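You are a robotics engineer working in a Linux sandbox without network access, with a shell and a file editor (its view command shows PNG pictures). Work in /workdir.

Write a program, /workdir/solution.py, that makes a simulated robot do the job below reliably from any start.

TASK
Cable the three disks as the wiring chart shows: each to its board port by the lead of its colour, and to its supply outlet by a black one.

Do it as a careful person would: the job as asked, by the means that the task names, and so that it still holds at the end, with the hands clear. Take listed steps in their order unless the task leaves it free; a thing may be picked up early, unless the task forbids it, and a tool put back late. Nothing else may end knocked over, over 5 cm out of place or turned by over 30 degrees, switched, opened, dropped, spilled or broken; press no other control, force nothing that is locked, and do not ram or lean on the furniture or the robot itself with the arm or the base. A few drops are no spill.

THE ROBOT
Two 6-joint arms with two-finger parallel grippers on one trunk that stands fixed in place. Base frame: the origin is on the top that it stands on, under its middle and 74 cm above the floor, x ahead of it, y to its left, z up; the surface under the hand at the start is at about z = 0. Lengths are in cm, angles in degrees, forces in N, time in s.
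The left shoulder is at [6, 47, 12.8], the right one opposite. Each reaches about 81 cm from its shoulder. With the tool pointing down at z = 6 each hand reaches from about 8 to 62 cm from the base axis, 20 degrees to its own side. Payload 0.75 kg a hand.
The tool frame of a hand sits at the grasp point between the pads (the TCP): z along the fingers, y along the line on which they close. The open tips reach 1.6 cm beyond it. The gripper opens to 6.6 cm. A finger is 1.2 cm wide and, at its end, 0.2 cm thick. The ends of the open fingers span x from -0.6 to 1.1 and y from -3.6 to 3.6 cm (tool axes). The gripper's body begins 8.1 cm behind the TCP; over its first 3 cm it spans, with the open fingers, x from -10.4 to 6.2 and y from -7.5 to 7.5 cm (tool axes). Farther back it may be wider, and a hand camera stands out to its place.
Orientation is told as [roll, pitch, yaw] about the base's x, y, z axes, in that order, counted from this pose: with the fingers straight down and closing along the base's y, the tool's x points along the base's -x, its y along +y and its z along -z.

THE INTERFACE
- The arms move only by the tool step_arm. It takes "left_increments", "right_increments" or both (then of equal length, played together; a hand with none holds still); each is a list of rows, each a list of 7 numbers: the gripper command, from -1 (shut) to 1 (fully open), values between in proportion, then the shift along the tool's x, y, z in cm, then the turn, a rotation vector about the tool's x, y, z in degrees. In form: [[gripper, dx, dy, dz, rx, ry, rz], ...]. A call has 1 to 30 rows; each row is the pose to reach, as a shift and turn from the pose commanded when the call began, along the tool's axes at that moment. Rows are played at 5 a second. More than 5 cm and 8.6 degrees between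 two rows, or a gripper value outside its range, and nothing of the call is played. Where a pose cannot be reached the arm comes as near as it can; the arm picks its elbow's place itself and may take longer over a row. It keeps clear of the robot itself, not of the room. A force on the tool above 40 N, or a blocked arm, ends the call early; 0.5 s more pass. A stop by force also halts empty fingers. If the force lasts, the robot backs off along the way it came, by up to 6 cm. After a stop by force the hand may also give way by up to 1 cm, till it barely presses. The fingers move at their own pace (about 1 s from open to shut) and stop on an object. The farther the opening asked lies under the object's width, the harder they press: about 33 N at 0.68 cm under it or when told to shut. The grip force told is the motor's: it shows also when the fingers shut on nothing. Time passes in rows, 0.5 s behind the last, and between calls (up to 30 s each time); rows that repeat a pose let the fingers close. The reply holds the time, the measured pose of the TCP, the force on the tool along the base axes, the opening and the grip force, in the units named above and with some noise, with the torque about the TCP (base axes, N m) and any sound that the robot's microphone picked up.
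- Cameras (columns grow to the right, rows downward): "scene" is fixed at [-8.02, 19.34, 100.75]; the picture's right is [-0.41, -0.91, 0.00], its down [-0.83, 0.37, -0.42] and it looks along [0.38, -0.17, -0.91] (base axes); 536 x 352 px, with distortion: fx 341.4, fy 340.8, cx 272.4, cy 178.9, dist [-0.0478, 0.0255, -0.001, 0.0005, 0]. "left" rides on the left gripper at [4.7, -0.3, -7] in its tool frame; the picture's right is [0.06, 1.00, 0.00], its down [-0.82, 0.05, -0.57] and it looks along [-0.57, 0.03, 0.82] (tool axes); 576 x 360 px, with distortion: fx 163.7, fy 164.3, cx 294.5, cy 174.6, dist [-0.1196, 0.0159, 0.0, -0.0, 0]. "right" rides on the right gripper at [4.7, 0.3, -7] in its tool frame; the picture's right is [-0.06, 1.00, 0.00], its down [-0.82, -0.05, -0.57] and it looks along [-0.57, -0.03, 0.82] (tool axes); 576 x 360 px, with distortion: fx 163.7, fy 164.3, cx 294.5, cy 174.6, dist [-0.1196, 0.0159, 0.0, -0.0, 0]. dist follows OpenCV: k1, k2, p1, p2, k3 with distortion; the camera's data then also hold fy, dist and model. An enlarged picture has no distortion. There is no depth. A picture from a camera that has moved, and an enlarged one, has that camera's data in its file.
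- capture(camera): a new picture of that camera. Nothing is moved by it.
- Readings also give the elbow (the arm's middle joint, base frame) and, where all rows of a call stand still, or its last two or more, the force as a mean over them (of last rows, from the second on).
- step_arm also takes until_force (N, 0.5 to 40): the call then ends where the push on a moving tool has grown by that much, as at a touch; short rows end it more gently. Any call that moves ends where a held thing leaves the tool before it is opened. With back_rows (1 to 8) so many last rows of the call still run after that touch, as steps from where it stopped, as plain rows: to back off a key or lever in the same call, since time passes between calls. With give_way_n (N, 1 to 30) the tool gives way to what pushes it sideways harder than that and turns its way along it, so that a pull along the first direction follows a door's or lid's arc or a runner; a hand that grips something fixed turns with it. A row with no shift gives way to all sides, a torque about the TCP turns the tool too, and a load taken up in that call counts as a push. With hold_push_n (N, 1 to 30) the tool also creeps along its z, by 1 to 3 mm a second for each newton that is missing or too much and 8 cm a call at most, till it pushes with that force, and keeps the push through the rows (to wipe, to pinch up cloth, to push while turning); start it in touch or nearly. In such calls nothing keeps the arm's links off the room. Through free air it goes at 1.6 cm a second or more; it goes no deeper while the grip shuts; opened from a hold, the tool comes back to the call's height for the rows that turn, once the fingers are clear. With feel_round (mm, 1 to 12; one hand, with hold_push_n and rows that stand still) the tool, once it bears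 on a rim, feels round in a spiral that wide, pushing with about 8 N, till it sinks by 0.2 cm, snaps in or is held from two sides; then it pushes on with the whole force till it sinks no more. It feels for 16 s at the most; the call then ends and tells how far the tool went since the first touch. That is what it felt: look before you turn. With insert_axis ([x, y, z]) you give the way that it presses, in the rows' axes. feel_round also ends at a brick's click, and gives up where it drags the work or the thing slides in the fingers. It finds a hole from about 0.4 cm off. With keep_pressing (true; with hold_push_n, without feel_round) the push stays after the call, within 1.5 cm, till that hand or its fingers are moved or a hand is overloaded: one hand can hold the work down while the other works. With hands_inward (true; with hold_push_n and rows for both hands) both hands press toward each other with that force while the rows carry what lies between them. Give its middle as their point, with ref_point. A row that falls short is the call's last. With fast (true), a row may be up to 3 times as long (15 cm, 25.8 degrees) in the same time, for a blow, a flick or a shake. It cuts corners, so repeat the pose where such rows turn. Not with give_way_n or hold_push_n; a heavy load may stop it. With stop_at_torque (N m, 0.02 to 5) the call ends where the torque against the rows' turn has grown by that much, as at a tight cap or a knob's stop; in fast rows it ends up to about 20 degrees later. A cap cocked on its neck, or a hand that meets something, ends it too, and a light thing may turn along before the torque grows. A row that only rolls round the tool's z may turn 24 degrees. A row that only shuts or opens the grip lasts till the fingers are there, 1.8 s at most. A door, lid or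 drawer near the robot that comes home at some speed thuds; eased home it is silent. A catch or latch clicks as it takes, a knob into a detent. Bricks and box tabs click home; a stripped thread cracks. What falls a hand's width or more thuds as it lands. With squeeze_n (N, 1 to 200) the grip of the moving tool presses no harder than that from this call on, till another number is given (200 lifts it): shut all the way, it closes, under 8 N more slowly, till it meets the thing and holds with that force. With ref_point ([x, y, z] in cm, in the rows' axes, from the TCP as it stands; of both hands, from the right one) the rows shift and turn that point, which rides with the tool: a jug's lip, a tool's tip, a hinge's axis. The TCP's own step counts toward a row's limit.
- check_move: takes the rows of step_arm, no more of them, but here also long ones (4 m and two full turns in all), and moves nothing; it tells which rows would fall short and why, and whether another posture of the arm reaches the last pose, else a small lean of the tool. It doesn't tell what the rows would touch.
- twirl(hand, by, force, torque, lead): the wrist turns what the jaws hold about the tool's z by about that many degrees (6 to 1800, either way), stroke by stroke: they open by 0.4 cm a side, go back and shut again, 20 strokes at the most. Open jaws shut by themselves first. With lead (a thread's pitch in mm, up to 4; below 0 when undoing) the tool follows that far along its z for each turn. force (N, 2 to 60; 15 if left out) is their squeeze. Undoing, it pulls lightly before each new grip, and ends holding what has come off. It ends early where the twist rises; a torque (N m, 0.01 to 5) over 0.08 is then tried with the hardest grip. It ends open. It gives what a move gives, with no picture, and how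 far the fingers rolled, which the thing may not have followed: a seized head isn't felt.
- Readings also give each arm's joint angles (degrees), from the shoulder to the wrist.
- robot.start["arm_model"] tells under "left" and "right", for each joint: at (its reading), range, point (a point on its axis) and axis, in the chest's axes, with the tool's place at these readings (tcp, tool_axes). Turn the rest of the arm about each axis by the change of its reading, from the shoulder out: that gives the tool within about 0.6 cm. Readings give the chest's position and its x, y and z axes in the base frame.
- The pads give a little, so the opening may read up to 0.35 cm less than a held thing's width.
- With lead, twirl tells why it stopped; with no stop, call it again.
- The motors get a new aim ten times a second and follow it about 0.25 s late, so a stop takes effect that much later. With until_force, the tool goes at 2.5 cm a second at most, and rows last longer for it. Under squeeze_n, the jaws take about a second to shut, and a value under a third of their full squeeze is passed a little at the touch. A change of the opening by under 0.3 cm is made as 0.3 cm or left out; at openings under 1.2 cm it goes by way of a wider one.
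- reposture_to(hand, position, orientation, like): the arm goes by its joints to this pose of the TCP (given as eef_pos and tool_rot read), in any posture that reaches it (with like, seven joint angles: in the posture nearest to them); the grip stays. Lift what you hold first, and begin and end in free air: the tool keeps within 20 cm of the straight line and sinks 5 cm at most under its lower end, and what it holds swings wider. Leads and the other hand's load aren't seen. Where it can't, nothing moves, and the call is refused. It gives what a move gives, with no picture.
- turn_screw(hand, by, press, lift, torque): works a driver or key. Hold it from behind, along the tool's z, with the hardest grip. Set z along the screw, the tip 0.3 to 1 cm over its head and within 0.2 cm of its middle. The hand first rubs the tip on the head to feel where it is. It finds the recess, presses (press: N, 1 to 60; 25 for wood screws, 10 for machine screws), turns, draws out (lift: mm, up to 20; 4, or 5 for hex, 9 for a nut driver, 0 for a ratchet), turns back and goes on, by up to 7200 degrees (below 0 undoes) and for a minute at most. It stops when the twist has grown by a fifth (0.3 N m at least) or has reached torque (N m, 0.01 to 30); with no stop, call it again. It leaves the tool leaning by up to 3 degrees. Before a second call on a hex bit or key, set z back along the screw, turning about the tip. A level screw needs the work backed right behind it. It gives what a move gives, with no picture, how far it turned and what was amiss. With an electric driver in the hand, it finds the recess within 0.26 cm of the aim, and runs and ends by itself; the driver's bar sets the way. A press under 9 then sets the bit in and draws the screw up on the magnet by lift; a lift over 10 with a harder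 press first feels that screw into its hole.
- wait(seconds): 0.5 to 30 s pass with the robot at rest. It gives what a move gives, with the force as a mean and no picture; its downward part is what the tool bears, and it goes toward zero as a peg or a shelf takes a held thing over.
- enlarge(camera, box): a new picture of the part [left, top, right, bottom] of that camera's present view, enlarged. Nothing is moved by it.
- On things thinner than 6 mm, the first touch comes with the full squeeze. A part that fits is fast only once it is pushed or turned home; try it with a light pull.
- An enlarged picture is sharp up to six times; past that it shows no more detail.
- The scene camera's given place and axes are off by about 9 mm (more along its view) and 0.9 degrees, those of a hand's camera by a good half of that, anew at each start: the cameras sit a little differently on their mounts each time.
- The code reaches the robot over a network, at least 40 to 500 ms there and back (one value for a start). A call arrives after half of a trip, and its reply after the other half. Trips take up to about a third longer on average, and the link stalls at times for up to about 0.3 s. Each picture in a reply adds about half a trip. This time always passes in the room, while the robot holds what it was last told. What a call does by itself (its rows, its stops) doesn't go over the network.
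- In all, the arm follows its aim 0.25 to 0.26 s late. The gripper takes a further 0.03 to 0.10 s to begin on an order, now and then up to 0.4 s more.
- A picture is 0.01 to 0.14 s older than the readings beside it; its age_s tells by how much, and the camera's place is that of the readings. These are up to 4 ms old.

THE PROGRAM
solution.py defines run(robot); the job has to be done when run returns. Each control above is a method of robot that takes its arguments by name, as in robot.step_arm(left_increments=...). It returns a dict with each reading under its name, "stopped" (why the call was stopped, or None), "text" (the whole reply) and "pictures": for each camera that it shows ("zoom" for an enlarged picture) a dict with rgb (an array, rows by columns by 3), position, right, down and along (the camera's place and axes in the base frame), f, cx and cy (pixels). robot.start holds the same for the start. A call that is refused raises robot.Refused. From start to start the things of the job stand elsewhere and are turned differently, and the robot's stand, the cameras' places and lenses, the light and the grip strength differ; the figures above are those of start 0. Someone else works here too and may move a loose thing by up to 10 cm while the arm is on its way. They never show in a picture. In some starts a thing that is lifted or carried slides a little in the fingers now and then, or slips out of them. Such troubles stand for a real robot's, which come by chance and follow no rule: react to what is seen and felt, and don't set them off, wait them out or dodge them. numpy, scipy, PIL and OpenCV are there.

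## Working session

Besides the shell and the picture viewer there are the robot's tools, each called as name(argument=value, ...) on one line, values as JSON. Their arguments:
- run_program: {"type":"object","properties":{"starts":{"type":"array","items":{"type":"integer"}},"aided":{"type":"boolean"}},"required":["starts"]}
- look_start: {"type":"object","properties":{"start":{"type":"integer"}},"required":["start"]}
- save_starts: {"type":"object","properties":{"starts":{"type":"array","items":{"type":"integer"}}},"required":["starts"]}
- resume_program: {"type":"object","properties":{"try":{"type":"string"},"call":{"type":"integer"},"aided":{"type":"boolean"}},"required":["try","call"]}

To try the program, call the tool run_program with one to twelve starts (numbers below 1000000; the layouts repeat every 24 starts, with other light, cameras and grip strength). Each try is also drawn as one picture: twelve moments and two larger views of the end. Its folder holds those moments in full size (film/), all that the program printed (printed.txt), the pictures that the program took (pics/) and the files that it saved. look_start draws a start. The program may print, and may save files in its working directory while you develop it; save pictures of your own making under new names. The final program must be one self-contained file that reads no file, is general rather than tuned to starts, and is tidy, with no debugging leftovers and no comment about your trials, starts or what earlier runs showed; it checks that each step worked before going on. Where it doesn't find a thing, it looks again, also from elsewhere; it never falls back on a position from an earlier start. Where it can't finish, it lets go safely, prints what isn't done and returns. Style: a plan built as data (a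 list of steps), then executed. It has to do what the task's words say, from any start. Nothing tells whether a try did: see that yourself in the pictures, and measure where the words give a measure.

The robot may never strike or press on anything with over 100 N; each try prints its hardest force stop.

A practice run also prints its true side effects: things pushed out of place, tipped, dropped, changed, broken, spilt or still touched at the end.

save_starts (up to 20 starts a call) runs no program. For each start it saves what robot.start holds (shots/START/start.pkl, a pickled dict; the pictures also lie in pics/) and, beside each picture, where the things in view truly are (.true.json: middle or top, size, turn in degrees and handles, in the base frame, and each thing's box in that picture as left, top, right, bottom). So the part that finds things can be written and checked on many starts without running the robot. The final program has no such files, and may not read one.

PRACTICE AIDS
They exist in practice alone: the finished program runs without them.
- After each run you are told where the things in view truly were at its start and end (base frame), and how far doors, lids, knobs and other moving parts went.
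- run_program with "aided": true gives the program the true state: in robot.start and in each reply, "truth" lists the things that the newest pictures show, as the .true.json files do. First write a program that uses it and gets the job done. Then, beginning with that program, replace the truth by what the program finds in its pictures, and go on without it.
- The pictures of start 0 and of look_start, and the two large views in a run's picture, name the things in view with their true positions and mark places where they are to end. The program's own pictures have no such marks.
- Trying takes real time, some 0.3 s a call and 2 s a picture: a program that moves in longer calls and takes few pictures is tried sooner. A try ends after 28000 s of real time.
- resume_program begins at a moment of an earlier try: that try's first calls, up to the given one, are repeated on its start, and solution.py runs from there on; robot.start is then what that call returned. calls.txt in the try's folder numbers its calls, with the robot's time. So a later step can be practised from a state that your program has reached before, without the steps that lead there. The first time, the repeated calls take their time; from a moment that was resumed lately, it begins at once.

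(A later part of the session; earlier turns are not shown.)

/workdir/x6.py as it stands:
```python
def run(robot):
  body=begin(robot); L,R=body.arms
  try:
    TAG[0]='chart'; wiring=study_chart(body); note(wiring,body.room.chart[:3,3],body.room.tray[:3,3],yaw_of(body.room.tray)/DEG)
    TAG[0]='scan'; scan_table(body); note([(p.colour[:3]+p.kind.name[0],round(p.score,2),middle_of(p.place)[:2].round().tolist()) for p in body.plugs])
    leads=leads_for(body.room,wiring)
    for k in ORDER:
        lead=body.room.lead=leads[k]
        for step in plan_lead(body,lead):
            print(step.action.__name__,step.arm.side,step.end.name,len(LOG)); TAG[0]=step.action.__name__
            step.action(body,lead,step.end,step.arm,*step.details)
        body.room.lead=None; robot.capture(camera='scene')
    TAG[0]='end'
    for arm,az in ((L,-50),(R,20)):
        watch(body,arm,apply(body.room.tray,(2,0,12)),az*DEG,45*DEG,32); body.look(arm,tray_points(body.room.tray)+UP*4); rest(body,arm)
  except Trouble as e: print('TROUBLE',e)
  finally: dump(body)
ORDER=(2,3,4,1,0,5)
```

```bash
cd /workdir && ls && wc -l src/*.py xlib.py x6.py sim.py dev.py && cat src/10_geometry.py src/20_picture.py
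```

```text
__pycache__
armfit.py
ba0.py
ba1.pkl
ba1.py
ba2.pkl
ba2.py
build.sh
cal_all.pkl
dev.py
ff.py
geo.py
layouts.pkl
lib0.py
mont.py
pics
runs
shots
sim.py
solution.py
src
start0
t1.py
t2.py
t3.py
t4.py
t5.py
t6.py
traym.py
v
vw.py
x1.py
x2.py
x3.py
x4.py
x5.py
x6.py
xlib.py
  159 src/10_geometry.py
  188 src/20_picture.py
   90 src/30_tray.py
  181 src/40_plug.py
   64 src/45_chart.py
  182 src/50_arm.py
  121 src/55_room.py
  120 src/60_body.py
  120 src/65_survey.py
   93 src/70_lead.py
  244 src/75_taking.py
   93 src/80_plugging.py
   58 src/90_plan.py
   24 xlib.py
   18 x6.py
   49 sim.py
   34 dev.py
 1838 total
"""Cable three disks to their board ports and supply outlets, as the wiring chart shows.

Lengths are in cm, angles in radians unless a name or a comment says otherwise.
Poses are 4 x 4 matrices.
"""
import collections
import itertools
import math

import cv2
import numpy as np
from scipy import ndimage
from scipy.optimize import least_squares
from scipy.spatial.transform import Rotation

DEG = math.pi / 180
UP = np.array([0.0, 0.0, 1.0])


class Trouble(Exception):
    """A step did not work."""


# ---------------------------------------------------------------- geometry

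def unit(v):
    v = np.asarray(v, float)
    return v / np.linalg.norm(v)


def pose(position=(0, 0, 0), rotation=None):
    T = np.eye(4)
    T[:3, 3] = position
    if rotation is not None:
        T[:3, :3] = rotation
    return T


def inverse(T):
    return pose(-T[:3, :3].T @ T[:3, 3], T[:3, :3].T)


def apply(T, points):
    return np.asarray(points, float) @ T[:3, :3].T + T[:3, 3]


def shifted(T, shift):
    return pose(T[:3, 3] + shift, T[:3, :3])


def rot_in_plane(a, i, j):
    R = np.zeros(np.shape(a) + (3, 3))
    R[..., i, i] = R[..., j, j] = np.cos(a)
    R[..., j, i], R[..., i, j], R[..., 3 - i - j, 3 - i - j] = np.sin(a), -np.sin(a), 1.0
    return R


def rot_y(a):
    return rot_in_plane(a, 2, 0)


def rot_z(a):
    return rot_in_plane(a, 0, 1)


def pointing(azimuth, pitch):
    """Axes whose z points down, swung up by pitch toward the azimuth, with y level."""
    return rot_z(azimuth) @ rot_y(math.pi - pitch)


def rot(vector):
    return cv2.Rodrigues(np.asarray(vector, float))[0]


def rotvec(R):
    return Rotation.from_matrix(R).as_rotvec()


def axes(z, y):
    """The rotation with this z axis whose y axis is nearest to y."""
    z = unit(z)
    y = unit(np.asarray(y, float) - z * np.dot(y, z))
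    return np.column_stack([np.cross(y, z), y, z])


def heading(a):
    return np.array([math.cos(a), math.sin(a), 0.0])


def yaw_of(T):
    return math.atan2(T[1, 0], T[0, 0])


def wrap(a, period=2 * math.pi):
    return (a + period / 2) % period - period / 2


def difference(A, B):
    """Shift and turn from A to B, along A's axes."""
    D = inverse(A) @ B
    return np.r_[D[:3, 3], rotvec(D[:3, :3])]


def motion(d):
    return pose(d[:3], rot(d[3:]))


def between(A, B, t):
    return A @ motion(difference(A, B) * t)


def gap(A, B):
    """Distance and angle between two poses."""
    d = difference(A, B)
    return np.linalg.norm(d[:3]), np.linalg.norm(d[3:])


# ---------------------------------------------------------------- kinematics

UPPER_ARM, FOREARM, HAND, CRANK = math.hypot(30, 6), 30.0, 20.0, math.atan2(6, 30)
JOINT_LOW = np.array([-175, -104, 2, -175, -105, -175]) * DEG
JOINT_HIGH = np.array([175, 70, 178, 175, 126, 175]) * DEG


class Chain:
    """The six joints of one arm. sign is 1 for the right arm and -1 for its mirror image."""

    def __init__(self, shoulder, sign):
        self.shoulder, self.sign = np.asarray(shoulder, float), sign

    def links(self, q):
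        """Elbow, wrist, TCP and tool axes for one set of joint angles or for rows of them."""
        q = np.transpose(q)
        swing = rot_z(self.sign * q[0])
        elbow = self.shoulder + (swing @ rot_y(q[1] + CRANK))[..., 2] * UPPER_ARM
        forearm = swing @ rot_y(q[1] + q[2])
        wrist = elbow + forearm[..., 2] * FOREARM
        R = forearm @ rot_z(self.sign * q[3]) @ rot_y(q[4]) @ rot_z(self.sign * q[5])
        return elbow, wrist, wrist + R[..., 2] * HAND, R

    def tool(self, q):
        return pose(*self.links(q)[2:])

    def solve(self, T):
        """The two sets of joint angles that give the tool this pose, or none."""
        d = T[:3, 3] - T[:3, 2] * HAND - self.shoulder
        c = (d @ d - UPPER_ARM ** 2 - FOREARM ** 2) / (2 * UPPER_ARM * FOREARM)
        if abs(c) > 1:
            return []
        bend, swing = math.acos(c), math.atan2(d[1], d[0])
        lean = math.atan2(math.hypot(d[0], d[1]), d[2]) - math.atan2(
            FOREARM * math.sin(bend), UPPER_ARM + FOREARM * c)
        M = (rot_z(swing) @ rot_y(lean + bend)).T @ T[:3, :3]
        return [np.array([self.sign * swing, lean - CRANK, bend + CRANK,
                          self.sign * math.atan2(k * M[1, 2], k * M[0, 2]),
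                          k * math.acos(min(1.0, max(-1.0, M[2, 2]))),
                          self.sign * math.atan2(k * M[2, 1], -k * M[2, 0])]) for k in (1, -1)]


# ---------------------------------------------------------------- pictures and edge models

class Picture:
    """An undistorted picture. camera is the pose of the axes right, down and along."""

    def __init__(self, data, camera):
        self.rgb, self.camera = data["rgb"], camera
        self.f, self.centre = data["f"], np.array([data["cx"], data["cy"]])
        self.size = np.array(self.rgb.shape[1::-1])
        self.root = np.sqrt(self.rgb.astype(np.float32))
        self.soft = cv2.GaussianBlur(self.root, (0, 0), 0.8)
        self.covered = np.zeros(self.rgb.shape[:2], np.uint8)

    def pixels(self, local):
        """Where points given in the camera's axes show."""
        return local[..., :2] / np.maximum(local[..., 2:], 1e-3) * self.f + self.centre

    def project(self, points):
        return self.pixels(apply(inverse(self.camera), points))

    def rays(self, pixels):
        xy = (np.asarray(pixels, float) - self.centre) / self.f
        return np.concatenate([xy, np.ones_like(xy[..., :1])], -1) @ self.camera[:3, :3].T

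    def on_level(self, pixels, z):
        rays, eye = self.rays(pixels), self.camera[:3, 3]
        return eye + rays * (z - eye[2]) / np.minimum(rays[..., 2:], -1e-6)

    def shows(self, pixels, border=3):
        inside = ((pixels > border) & (pixels < self.size - 1 - border)).all(-1)
        u, v = np.moveaxis(np.clip(pixels, 0, self.size - 1).astype(int), -1, 0)
        return inside & (self.covered[v, u] == 0)

    def cover(self, points):
        """Mark what lies within the outline of these points as hidden."""
        cv2.fillConvexPoly(self.covered, cv2.convexHull(self.project(points).round().astype(np.int32)), 1)

    def flat(self, image, plane, size, step):
        """The image as it lies on the xy plane of a pose, with that pose's origin in the middle."""
        x, y = ((np.arange(n) - (n - 1) / 2) * step for n in size)
        grid = np.stack(np.broadcast_arrays(x[None], y[:, None], 0.0), -1)
        pixels = self.project(apply(plane, grid))
        return sample(image, pixels), self.shows(pixels, 0)


def sample(image, pixels):
    u = np.clip(pixels, -1, 2000).astype(np.float32)
    return cv2.remap(image, u[..., 0], u[..., 1], cv2.INTER_LINEAR,
                     borderMode=cv2.BORDER_REPLICATE)


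def box_edges(box):
    x, y, z = box[:2], box[2:4], box[4:]
    return ([((x[0], b, c), (x[1], b, c)) for b in y for c in z]
            + [((a, y[0], c), (a, y[1], c)) for a in x for c in z]
            + [((a, b, z[0]), (a, b, z[1])) for a in x for b in y])


def outline(corners):
    return list(zip(corners, corners[1:] + corners[:1]))


def hidden_by(boxes, eye, points, shrink=0.03):
    """Which points lie behind one of the boxes (x0, x1, y0, y1, z0, z1), seen from eye."""
    boxes = np.asarray(boxes, float).reshape(-1, 6)
    d = (points - eye)[:, None]
    d = np.where(np.abs(d) < 1e-9, 1e-9, d)
    t0, t1 = (boxes[:, 0::2] + shrink - eye) / d, (boxes[:, 1::2] - shrink - eye) / d
    enter, leave = np.minimum(t0, t1).max(2), np.maximum(t0, t1).min(2)
    return ((enter < leave) & (enter < 1) & (leave > 0)).any(1)


class Shape:
    """Straight edges and the boxes that hide them. An edge may name a point on its brighter side."""

    def __init__(self):
        self.edges, self.bright, self.boxes = [], [], []

    def add(self, edges, bright=None):
        self.edges += edges
        self.bright += [(math.nan,) * 3 if bright is None else bright] * len(edges)

    def add_label(self, corners):
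        self.add(outline(corners), tuple(np.mean(corners, 0)))

    def add_box(self, box):
        self.boxes.append(box)
        self.add(box_edges(box))

    def marks(self, picture, place, spacing=7):
        """Points along the edges that show with the shape at place (camera's axes): each one's
        position in the shape, pixel, normal, whether that points to the brighter side, and edge."""
        edges = np.array(self.edges, float)
        ends = apply(place, edges)
        lengths = np.linalg.norm(ends[:, 1] - ends[:, 0], axis=1)
        depth = np.maximum(ends[..., 2].mean(1), 3.0)
        counts = np.clip(lengths * picture.f / depth / spacing, 2, 40).astype(int)
        index = np.repeat(np.arange(len(edges)), counts)
        t = np.concatenate([(np.arange(n) + 1) / (n + 1) for n in counts])[:, None]
        along = (edges[:, 1] - edges[:, 0])[index]
        points = edges[index, 0] + t * along
        local = apply(place, points)
        pixels = picture.pixels(local)
        tangent = picture.pixels(apply(place, points + 0.001 * along)) - pixels
        stretch = np.linalg.norm(tangent, axis=1) + 1e-12
        normals = tangent[:, ::-1] * (-1, 1) / stretch[:, None]
        keep = (local[:, 2] > 1.5) & picture.shows(pixels) & (stretch * 1000 > counts[index])
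        keep[keep] = ~hidden_by(self.boxes, inverse(place)[:3, 3], points[keep])
        bright = np.array(self.bright, float)[index]
        known = ~np.isnan(bright[:, 0])
        inward = picture.pixels(apply(place, points + 0.01 * np.nan_to_num(bright - points))) - pixels
        normals[(inward * normals).sum(1) < 0] *= -1
        return points[keep], pixels[keep], normals[keep], known[keep], index[keep]


def steps_across(picture, pixels, normals, known, reach):
    """The strength of the picture's step at offsets along each normal."""
    offsets = np.arange(-reach - 1, reach + 1.01, 0.5)
    line = pixels[:, None] + offsets[:, None] * normals[:, None]
    along = (normals[:, ::-1] * (-1, 1))[:, None]
    profile = sum(sample(picture.soft, line + k * along) for k in (-2, 0, 2)) / 3
    slope = profile[:, 2:] - profile[:, :-2]
    strength = np.where(known[:, None], slope.sum(2) / 1.73, np.linalg.norm(slope, axis=2))
    return offsets[1:-1], strength


def nearest_steps(offsets, strength, reach):
    """Offset and strength of the best step in each row, preferring near ones."""
    inner = strength[:, 1:-1]
    peaks = np.where((inner >= strength[:, 2:]) & (inner > strength[:, :-2]), inner, 0)
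    best = (peaks * np.exp(-0.85 * (offsets[1:-1] / reach) ** 2)).argmax(1)
    rows = np.arange(len(best))
    a, b, c = (strength[rows, best + k] for k in range(3))
    fine = np.clip(0.25 * (a - c) / np.minimum(a - 2 * b + c, -1e-6), -0.5, 0.5)
    return offsets[best + 1] + fine, peaks[rows, best]


def fit_shape(shape, views, guess, spread, reaches, weak=0.3):
    """Fit a shape's pose to its edges in views, a list of (picture, pose of its camera).

    spread holds the expected errors of the guess along and about the shape's axes. Returns the
    pose and the share of edge points that lie on a step."""
    T, share = guess, 0.0
    stiffness = np.diag(1 / np.square(spread))
    for reach in reaches:
        found = []
        for picture, camera in views:
            points, pixels, normals, known, _ = shape.marks(picture, inverse(camera) @ T)
            if len(points):
                offset, strength = nearest_steps(*steps_across(picture, pixels, normals, known, reach), reach)
                weight = np.clip(strength - weak, 0, 1) * np.where(known, 1.0, 0.5)
                found.append((picture, inverse(camera), points, pixels + offset[:, None] * normals, normals, weight))
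        if not found:
            return guess, 0.0
        scale = max(0.3 * reach, 0.7)
        for _ in range(4):
            H, g, hits = stiffness.copy(), stiffness @ difference(T, guess), []
            for picture, view, points, seen, normals, weight in found:
                place = view @ T
                local = apply(place, points)
                error = ((seen - picture.pixels(local)) * normals).sum(1)
                slope = np.c_[normals, -(normals * local[:, :2]).sum(1) / local[:, 2]]
                slope = slope * (picture.f / local[:, 2:]) @ place[:3, :3]
                J = np.c_[slope, np.cross(points, slope)]
                w = weight / (1 + (error / scale) ** 2) / (2.5 * scale) ** 2
                H += J.T @ (J * w[:, None])
                g += J.T @ (w * error)
                hits.append((np.abs(error) < 1.0) & (weight > 0))
            T = T @ motion(np.linalg.solve(H, g))
        share = float(np.concatenate(hits).mean())
    return T, share


def best_slide(shape, picture, place, reach):
    """The slide of the shape's image, in pixels, that lays its edges best on the picture's."""
    _, pixels, normals, known, _ = shape.marks(picture, place, 10)
    if not len(pixels):
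        return np.zeros(2), 0.0
    step = max(1, round(reach / 16))
    grey = cv2.GaussianBlur(picture.root.mean(2), (0, 0), 0.5 + 0.6 * step)
    slopes = np.dstack([cv2.Sobel(grey, cv2.CV_32F, *order) for order in ((1, 0), (0, 1))]) * step / 4
    k = np.arange(-reach, reach + 1, step, dtype=float)
    slides = np.stack(np.meshgrid(k, k), -1).reshape(-1, 2)
    across = np.einsum("psk,pk->ps", sample(slopes, pixels[:, None] + slides), normals)
    score = np.where(known[:, None], np.clip(across, -2, 2), np.minimum(np.abs(across), 1)).mean(0)
    return slides[score.argmax()], float(score.max())
```

```bash
cd /workdir && cat src/30_tray.py src/40_plug.py
```

```text
# ---------------------------------------------------------------- the tray

# Tray frame: origin on the table under the row of board ports, x toward the disks, y to the left.
PLATE = (-11.06, 11.83, -16.47, 16.47, 0.0, 0.86)
BOARD = (-10.38, 3.58, 0.72, 15.70, 1.63, 1.79)
SUPPLY = (-10.35, -0.44, -15.67, -2.23, 0.86, 7.10)
HEAT_SINK = (-9.39, -5.8, 9.07, 13.0, 1.79, 3.24)
PORT_Y = (12.7, 8.2, 3.7)
OUTLET_Y = (-4.51, -9.01, -13.51)
DISK_Y = (10.5, 0.0, -10.5)
DISK_X, DISK_TOP = 8.89, 11.15


def level_rectangle(x0, x1, y0, y1, z):
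    return [(x0, y0, z), (x0, y1, z), (x1, y1, z), (x1, y0, z)]


def tray_shape():
    shape = Shape()
    for box in (PLATE, BOARD, SUPPLY):
        shape.add_box(box)
    shape.boxes.append(HEAT_SINK)
    for y in PORT_Y:
        shape.add_label(level_rectangle(-3.51, -1.27, y - 1.12, y + 1.12, BOARD[5]))
        shape.add_box((-0.43, 0.43, y - 0.9, y + 0.9, BOARD[5], 2.65))
    for y in OUTLET_Y:
        shape.add_label(level_rectangle(-5.41, -3.37, y - 1.01, y + 1.01, SUPPLY[5]))
        shape.boxes.append((-2.63, -1.47, y - 0.9, y + 0.9, SUPPLY[5], 7.96))
    for y in DISK_Y:
        shape.add_label([(8.41, y + side * 3.02, z) for side, z in ((-1, 3.14), (1, 3.14), (1, 10.71), (-1, 10.71))])
        shape.add_box((8.42, 9.36, y - 3.5, y + 3.5, 2.72, DISK_TOP))
        shape.add_box((8.13, 9.65, y - 3.8, y + 3.8, PLATE[5], 2.72))
        shape.add_box((8.46, 9.32, y + 0.9, y + 2.7, DISK_TOP, 11.99))
        shape.boxes.append((8.46, 9.32, y - 2.75, y - 0.05, DISK_TOP, 11.99))
    return shape


TRAY = tray_shape()


def tray_features(picture):
    """Brightness and greenness, each of about unit contrast."""
    red, green, blue = np.moveaxis(picture.soft, 2, 0)
    return np.dstack([picture.soft.mean(2) / 6, (green - np.maximum(red, blue * 0.95)) / 2.0])


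def top_template(box, labels, green, step):
    """How the top of the board or the supply looks from above, and the labels' places in it."""
    middle = np.array([box[0] + box[1], box[2] + box[3]]) / 2
    x, y = (middle[k] + np.arange(-n, n + 1) * step for k, n in enumerate(
        (round((box[1] - box[0] + 1.6) / 2 / step), round((box[3] - box[2] + 1.6) / 2 / step))))
    x, y = np.meshgrid(x, y)
    inside = (x > box[0]) & (x < box[1]) & (y > box[2]) & (y < box[3])
    template = np.dstack([np.where(inside, 0.0, 0.5), np.where(inside, green, 0.0)])
    for lx, ly in labels:
        template[(np.abs(x - lx) < 1.05) & (np.abs(y - ly) < 1.05)] = (1.2, 0.0)
    return template.astype(np.float32), middle


def find_tray(picture, middle):
    """The tray's pose from a picture that shows the board and the supply, and the fit's share."""
    step, size = 0.33, (130, 200)
    parts = [(BOARD, [(-2.4, y) for y in PORT_Y], 1.0), (SUPPLY, [(-4.4, y) for y in OUTLET_Y], 0.0)]
    templates = [top_template(*part, step) for part in parts]
    features, best = tray_features(picture), (-1.0,)
    for yaw in np.arange(-36, 37, 4) * DEG:
        maps = []
        for (box, _, _), (template, offset) in zip(parts, templates):
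            plane = pose((*middle, box[5]), rot_z(yaw)) @ pose((*offset, 0))
            flat, _ = picture.flat(features, plane, np.add(size, template.shape[1::-1]) - 1, step)
            flat += np.random.default_rng(0).normal(0, 0.03, flat.shape).astype(np.float32)
            maps.append(cv2.matchTemplate(flat, template, cv2.TM_CCOEFF_NORMED))
        total = maps[0] + cv2.dilate(maps[1], np.ones((11, 11), np.uint8))
        row, column = np.unravel_index(total.argmax(), total.shape)
        if total[row, column] > best[0]:
            near = np.full_like(total, -1)
            window = np.s_[max(row - 5, 0):row + 6, max(column - 5, 0):column + 6]
            near[window] = maps[1][window]
            cells = [(column, row), np.unravel_index(near.argmax(), near.shape)[::-1]]
            best = (total[row, column], [pose((*middle, 0), rot_z(yaw)) @ pose(
                (*((np.array(cell) - (np.array(size) - 1) / 2) * step), 0)) for cell in cells])
    points = [[(*label, box[5]) for label in labels] for box, labels, _ in parts]
    seen = picture.project(np.concatenate([apply(T, p) for T, p in zip(best[1], points)]))
    points, guess = np.concatenate(points), best[1][0]
    spread = np.array([2, 2, 1.5, 3 * DEG, 3 * DEG, 4 * DEG])
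    d = least_squares(lambda d: np.r_[(picture.project(apply(guess @ motion(d), points)) - seen).ravel() / 2,
                                      d / spread], np.zeros(6)).x
    return fit_shape(TRAY, [(picture, picture.camera)], guess @ motion(d), spread, (7, 6, 5, 4, 3, 2, 2))


# ---------------------------------------------------------------- plugs

NOSE, LENGTH, ROUND, BEVEL = 0.8, 3.0, 0.13, 0.06
# Colours as the logarithms of red over green and of green over blue.
HUES = {"table": (0.23, 0.40), "black": (0.02, 0.05), "red": (0.85, 0.17),
        "yellow": (0.19, 1.05), "blue": (-0.55, -0.44), "green": (-0.4, 0.34)}


def corners_of(box):
    return np.array(list(itertools.product(box[:2], box[2:4], box[4:])), float)


class Plug:
    """A kind of plug. Its frame lies at the tip of the nose, z pointing on, y along the width."""

    def __init__(self, name, thickness, width, nose_thickness, nose_width):
        self.name, self.thickness, self.width = name, thickness, width
        x, y, nx, ny = thickness / 2, width / 2, nose_thickness / 2, nose_width / 2
        self.body = corners_of((ROUND - x, x - ROUND, ROUND - y, y - ROUND, ROUND - LENGTH, -NOSE - ROUND))
        self.nose = np.vstack([corners_of((-nx, nx, -ny, ny, -NOSE, -BEVEL)),
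                               corners_of((BEVEL - nx, nx - BEVEL, BEVEL - ny, ny - BEVEL, -BEVEL, 0))])
        self.tail = corners_of((-0.25, 0.25, -0.25, 0.25, -LENGTH - 1, -LENGTH))
        self.boxes = [(-x, x, -y, y, -LENGTH, -NOSE), (BEVEL - nx, nx - BEVEL, BEVEL - ny, ny - BEVEL, -NOSE - 0.1, 0),
                      (-0.35, 0.35, -0.4, 0.4, -LENGTH - 1.5, 0.1 - LENGTH)]

    def marks(self, picture, place, spacing=5):
        """As Shape.marks, for the outlines of the body and the nose."""
        shape, eye = Shape(), inverse(place)[:3, 3]
        shape.boxes = self.boxes
        for corners, radius in ((self.body, ROUND), (self.nose, 0.0)):
            hull = cv2.convexHull(picture.pixels(apply(place, corners)).astype(np.float32), returnPoints=False)
            for a, b in outline(list(corners[hull[:, 0]])):
                normal = unit(np.cross(a - eye, b - eye))
                normal *= radius * np.sign(normal @ (a - corners.mean(0)))
                if radius or max(a[2], b[2]) > -0.1:
                    shape.add([(a + normal, b + normal)])
        return shape.marks(picture, place, spacing)

    def drawn(self, R, step, half):
        """Body with tail, nose, and a ring round both, seen along z with the plug turned by R."""
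        layers = []
        for parts in ((self.body + np.sign(self.body - self.body.mean(0)) * ROUND * 0.7, self.tail), (self.nose,)):
            layer = np.zeros((2 * half + 1,) * 2, np.uint8)
            for corners in parts:
                pixels = ((corners + (0, 0, LENGTH / 2)) @ R.T)[:, :2] / step + half
                cv2.fillConvexPoly(layer, cv2.convexHull((pixels * 16).round().astype(np.int32)), 1, shift=4)
            layers.append(layer)
        both = layers[0] | layers[1]
        ring = cv2.dilate(both, disc(0.5 / step)) - cv2.dilate(both, disc(0.1 / step))
        return [np.float32(layer / max(layer.sum(), 1)) for layer in (layers[0], both - layers[0], ring)]


DATA = Plug("data", 0.8, 1.6, 0.56, 1.4)
WIDE = Plug("wide", 0.8, 2.5, 0.56, 2.24)
THICK = Plug("thick", 1.1, 1.6, 0.84, 1.3)
MIDDLE = pose((0, 0, -LENGTH / 2))


def disc(radius):
    return cv2.getStructuringElement(cv2.MORPH_ELLIPSE, (2 * round(radius) + 1,) * 2)


def kinds_of(colour):
    return (WIDE, THICK) if colour == "black" else (DATA,)


def colour_masks(picture):
    """For each colour of a lead, and for the table, which pixels have it."""
    light = np.log(picture.soft ** 2 + 4)
    hue = light[..., :2] - light[..., 1:]
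    wood = np.linalg.norm(hue - HUES["table"], axis=2) < 0.16
    level = 110.0
    if wood.mean() > 0.05:
        hue -= np.clip(np.median(hue[wood], axis=0) - HUES["table"], -0.1, 0.1)
        level = np.median(picture.rgb[wood])
    label = np.argmin([np.linalg.norm(hue - value, axis=2) for value in HUES.values()], axis=0)
    masks = {name: label == k for k, name in enumerate(HUES)}
    dark = picture.rgb.max(2) < 0.4 * level
    masks["black"] = (masks["black"] & (picture.rgb.min(2) < 1.15 * level)) | (masks["table"] & dark)
    return {name: mask.astype(np.float32) for name, mask in masks.items()}


def match_plug(views, colour, points, choices):
    """The best of choices, pairs of a kind and a rotation, for a plug with its middle at one of points.

    views are pairs of a picture and its masks. Returns a score of up to 1, the kind and the pose."""
    step, half, centre = 0.08, 36, points.mean(0)
    scores = np.zeros((len(choices), len(points)), np.float32)
    for picture, masks in views:
        eye = picture.camera[:3, 3]
        plane = pose(centre, axes(centre - eye, picture.camera[:3, 1]))
        local = (points - eye) @ plane[:3, :3]
        cells = (local[:, :2] / local[:, 2:] * np.linalg.norm(centre - eye) / step).round().astype(int)
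        reach = np.abs(cells).max()
        (own, shown), (dark, _) = (picture.flat(masks[name], plane, (2 * (half + reach) + 1,) * 2, step)
                                   for name in (colour, "black"))
        own, dark = (np.where(shown, layer, 0.3).astype(np.float32) for layer in (own, dark))
        for row, (kind, R) in zip(scores, choices):
            body, nose, ring = kind.drawn(plane[:3, :3].T @ R, step, half)
            score = (cv2.matchTemplate(own, 0.7 * body - ring, cv2.TM_CCORR)
                     + cv2.matchTemplate(dark, 0.3 * nose, cv2.TM_CCORR))
            row += score[cells[:, 1] + reach, cells[:, 0] + reach] / len(views)
    choice, point = np.unravel_index(scores.argmax(), scores.shape)
    kind, R = choices[choice]
    return float(scores.max()), kind, pose(points[point], R) @ inverse(MIDDLE)


def grid(centre, reaches, step):
    return np.stack(np.meshgrid(*(np.arange(-reach, reach + 1e-6, step) for reach in reaches)), -1).reshape(-1, 3) + centre


def middle_of(place):
    return apply(place, MIDDLE[:3, 3])


def fit_plug(kind, pictures, guess, spread, error=0.25):
    """Fit a plug that is within about error of guess to its outline in pictures."""
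    last = pictures[-1]
    reach = np.clip(error * last.f / np.linalg.norm(guess[:3, 3] - last.camera[:3, 3]), 3, 24)
    reaches = np.geomspace(reach, max(2.0, reach / 6), 6).round().astype(int)
    return fit_shape(kind, [(picture, picture.camera) for picture in pictures], guess, np.array(spread), reaches)


def refit_plug(picture, colour, kind, guess, spread, error):
    """Fit a plug that may have shifted by error across the line of sight."""
    points = apply(guess, grid(MIDDLE[:3, 3], (0, error, error), 0.1))
    _, _, matched = match_plug([(picture, colour_masks(picture))], colour, points, [(kind, guess[:3, :3])])
    return max((fit_plug(kind, [picture], start, spread) for start in (guess, matched)), key=lambda fit: fit[1])


def lying(azimuth):
    """The axes of a plug that lies flat with its nose toward azimuth."""
    return pointing(azimuth + math.pi, -90 * DEG)


Sighting = collections.namedtuple("Sighting", "score colour kind place")
LYING_SPREAD = (0.15, 0.5, 0.5, 10 * DEG, 2 * DEG, 2 * DEG)


def plugs_on_table(picture, colours, centre, size, free):
    """Sightings of plugs in a window on the table. free tells which points may hold one."""
    step, masks, eye = 0.1, colour_masks(picture), picture.camera[:3, 3]
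    plane, cells, found = pose((*centre[:2], 0.5)), (np.array(size) / step).astype(int), []
    for colour in colours:
        flat, shown = picture.flat(masks[colour], plane, cells, step)
        depth = ndimage.distance_transform_edt(cv2.morphologyEx(
            ((flat > 0.5) & shown).astype(np.uint8), cv2.MORPH_CLOSE, disc(1))) * step
        depth = cv2.GaussianBlur(depth, (0, 0), 2.0)
        peaks = (depth > 0.4) & (depth < 1.6) & (depth >= cv2.dilate(depth, disc(14)))
        for row, column in np.argwhere(peaks):
            point = apply(plane, (*((column, row) - (cells - 1) / 2) * step, 0))
            if not free(point):
                continue
            choices = [(kind, lying(azimuth * DEG)) for kind in kinds_of(colour) for azimuth in range(0, 360, 10)]
            score, kind, place = match_plug([(picture, masks)], colour, grid(point, (0.9, 0.9, 0), 0.1), choices)
            if score > 0.5:
                ray = middle_of(place) - eye
                place = shifted(place, ray * ((kind.thickness / 2 - eye[2]) / ray[2] - 1))
                place, share = fit_plug(kind, [picture], place, LYING_SPREAD)
                found.append(Sighting(score * share, colour, kind, place))
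    return found


HANGING_SPREAD = (0.5, 0.5, 0.5, 8 * DEG, 8 * DEG, 12 * DEG)


def hanging_plug(pictures, colour, kind, middle, reach):
    """The score and the pose of a plug that hangs within reach of middle, from pictures from unlike sides."""
    views = [(picture, colour_masks(picture)) for picture in pictures]
    R = pointing(0, 0)
    for points, tilts, turns in ((grid(0, (reach, reach, 0.7 * reach), reach / 20), (-16, 0, 16), range(0, 180, 30)),
                                 (grid(0, (0.8, 0.8, 0.8), 0.16), (-12, 0, 12), range(-45, 46, 15)),
                                 (grid(0, (0.3, 0.3, 0.3), 0.1), (-5, 0, 5), (-8, 0, 8))):
        choices = [(kind, R @ rot(np.array([a, b, 0]) * DEG) @ rot_z(turn * DEG))
                   for a in tilts for b in tilts for turn in turns]
        score, _, place = match_plug(views, colour, points + middle, choices)
        middle, R = middle_of(place), place[:3, :3]
    place, share = fit_plug(kind, pictures, place, HANGING_SPREAD, 0.2)
    return score * share, place
```

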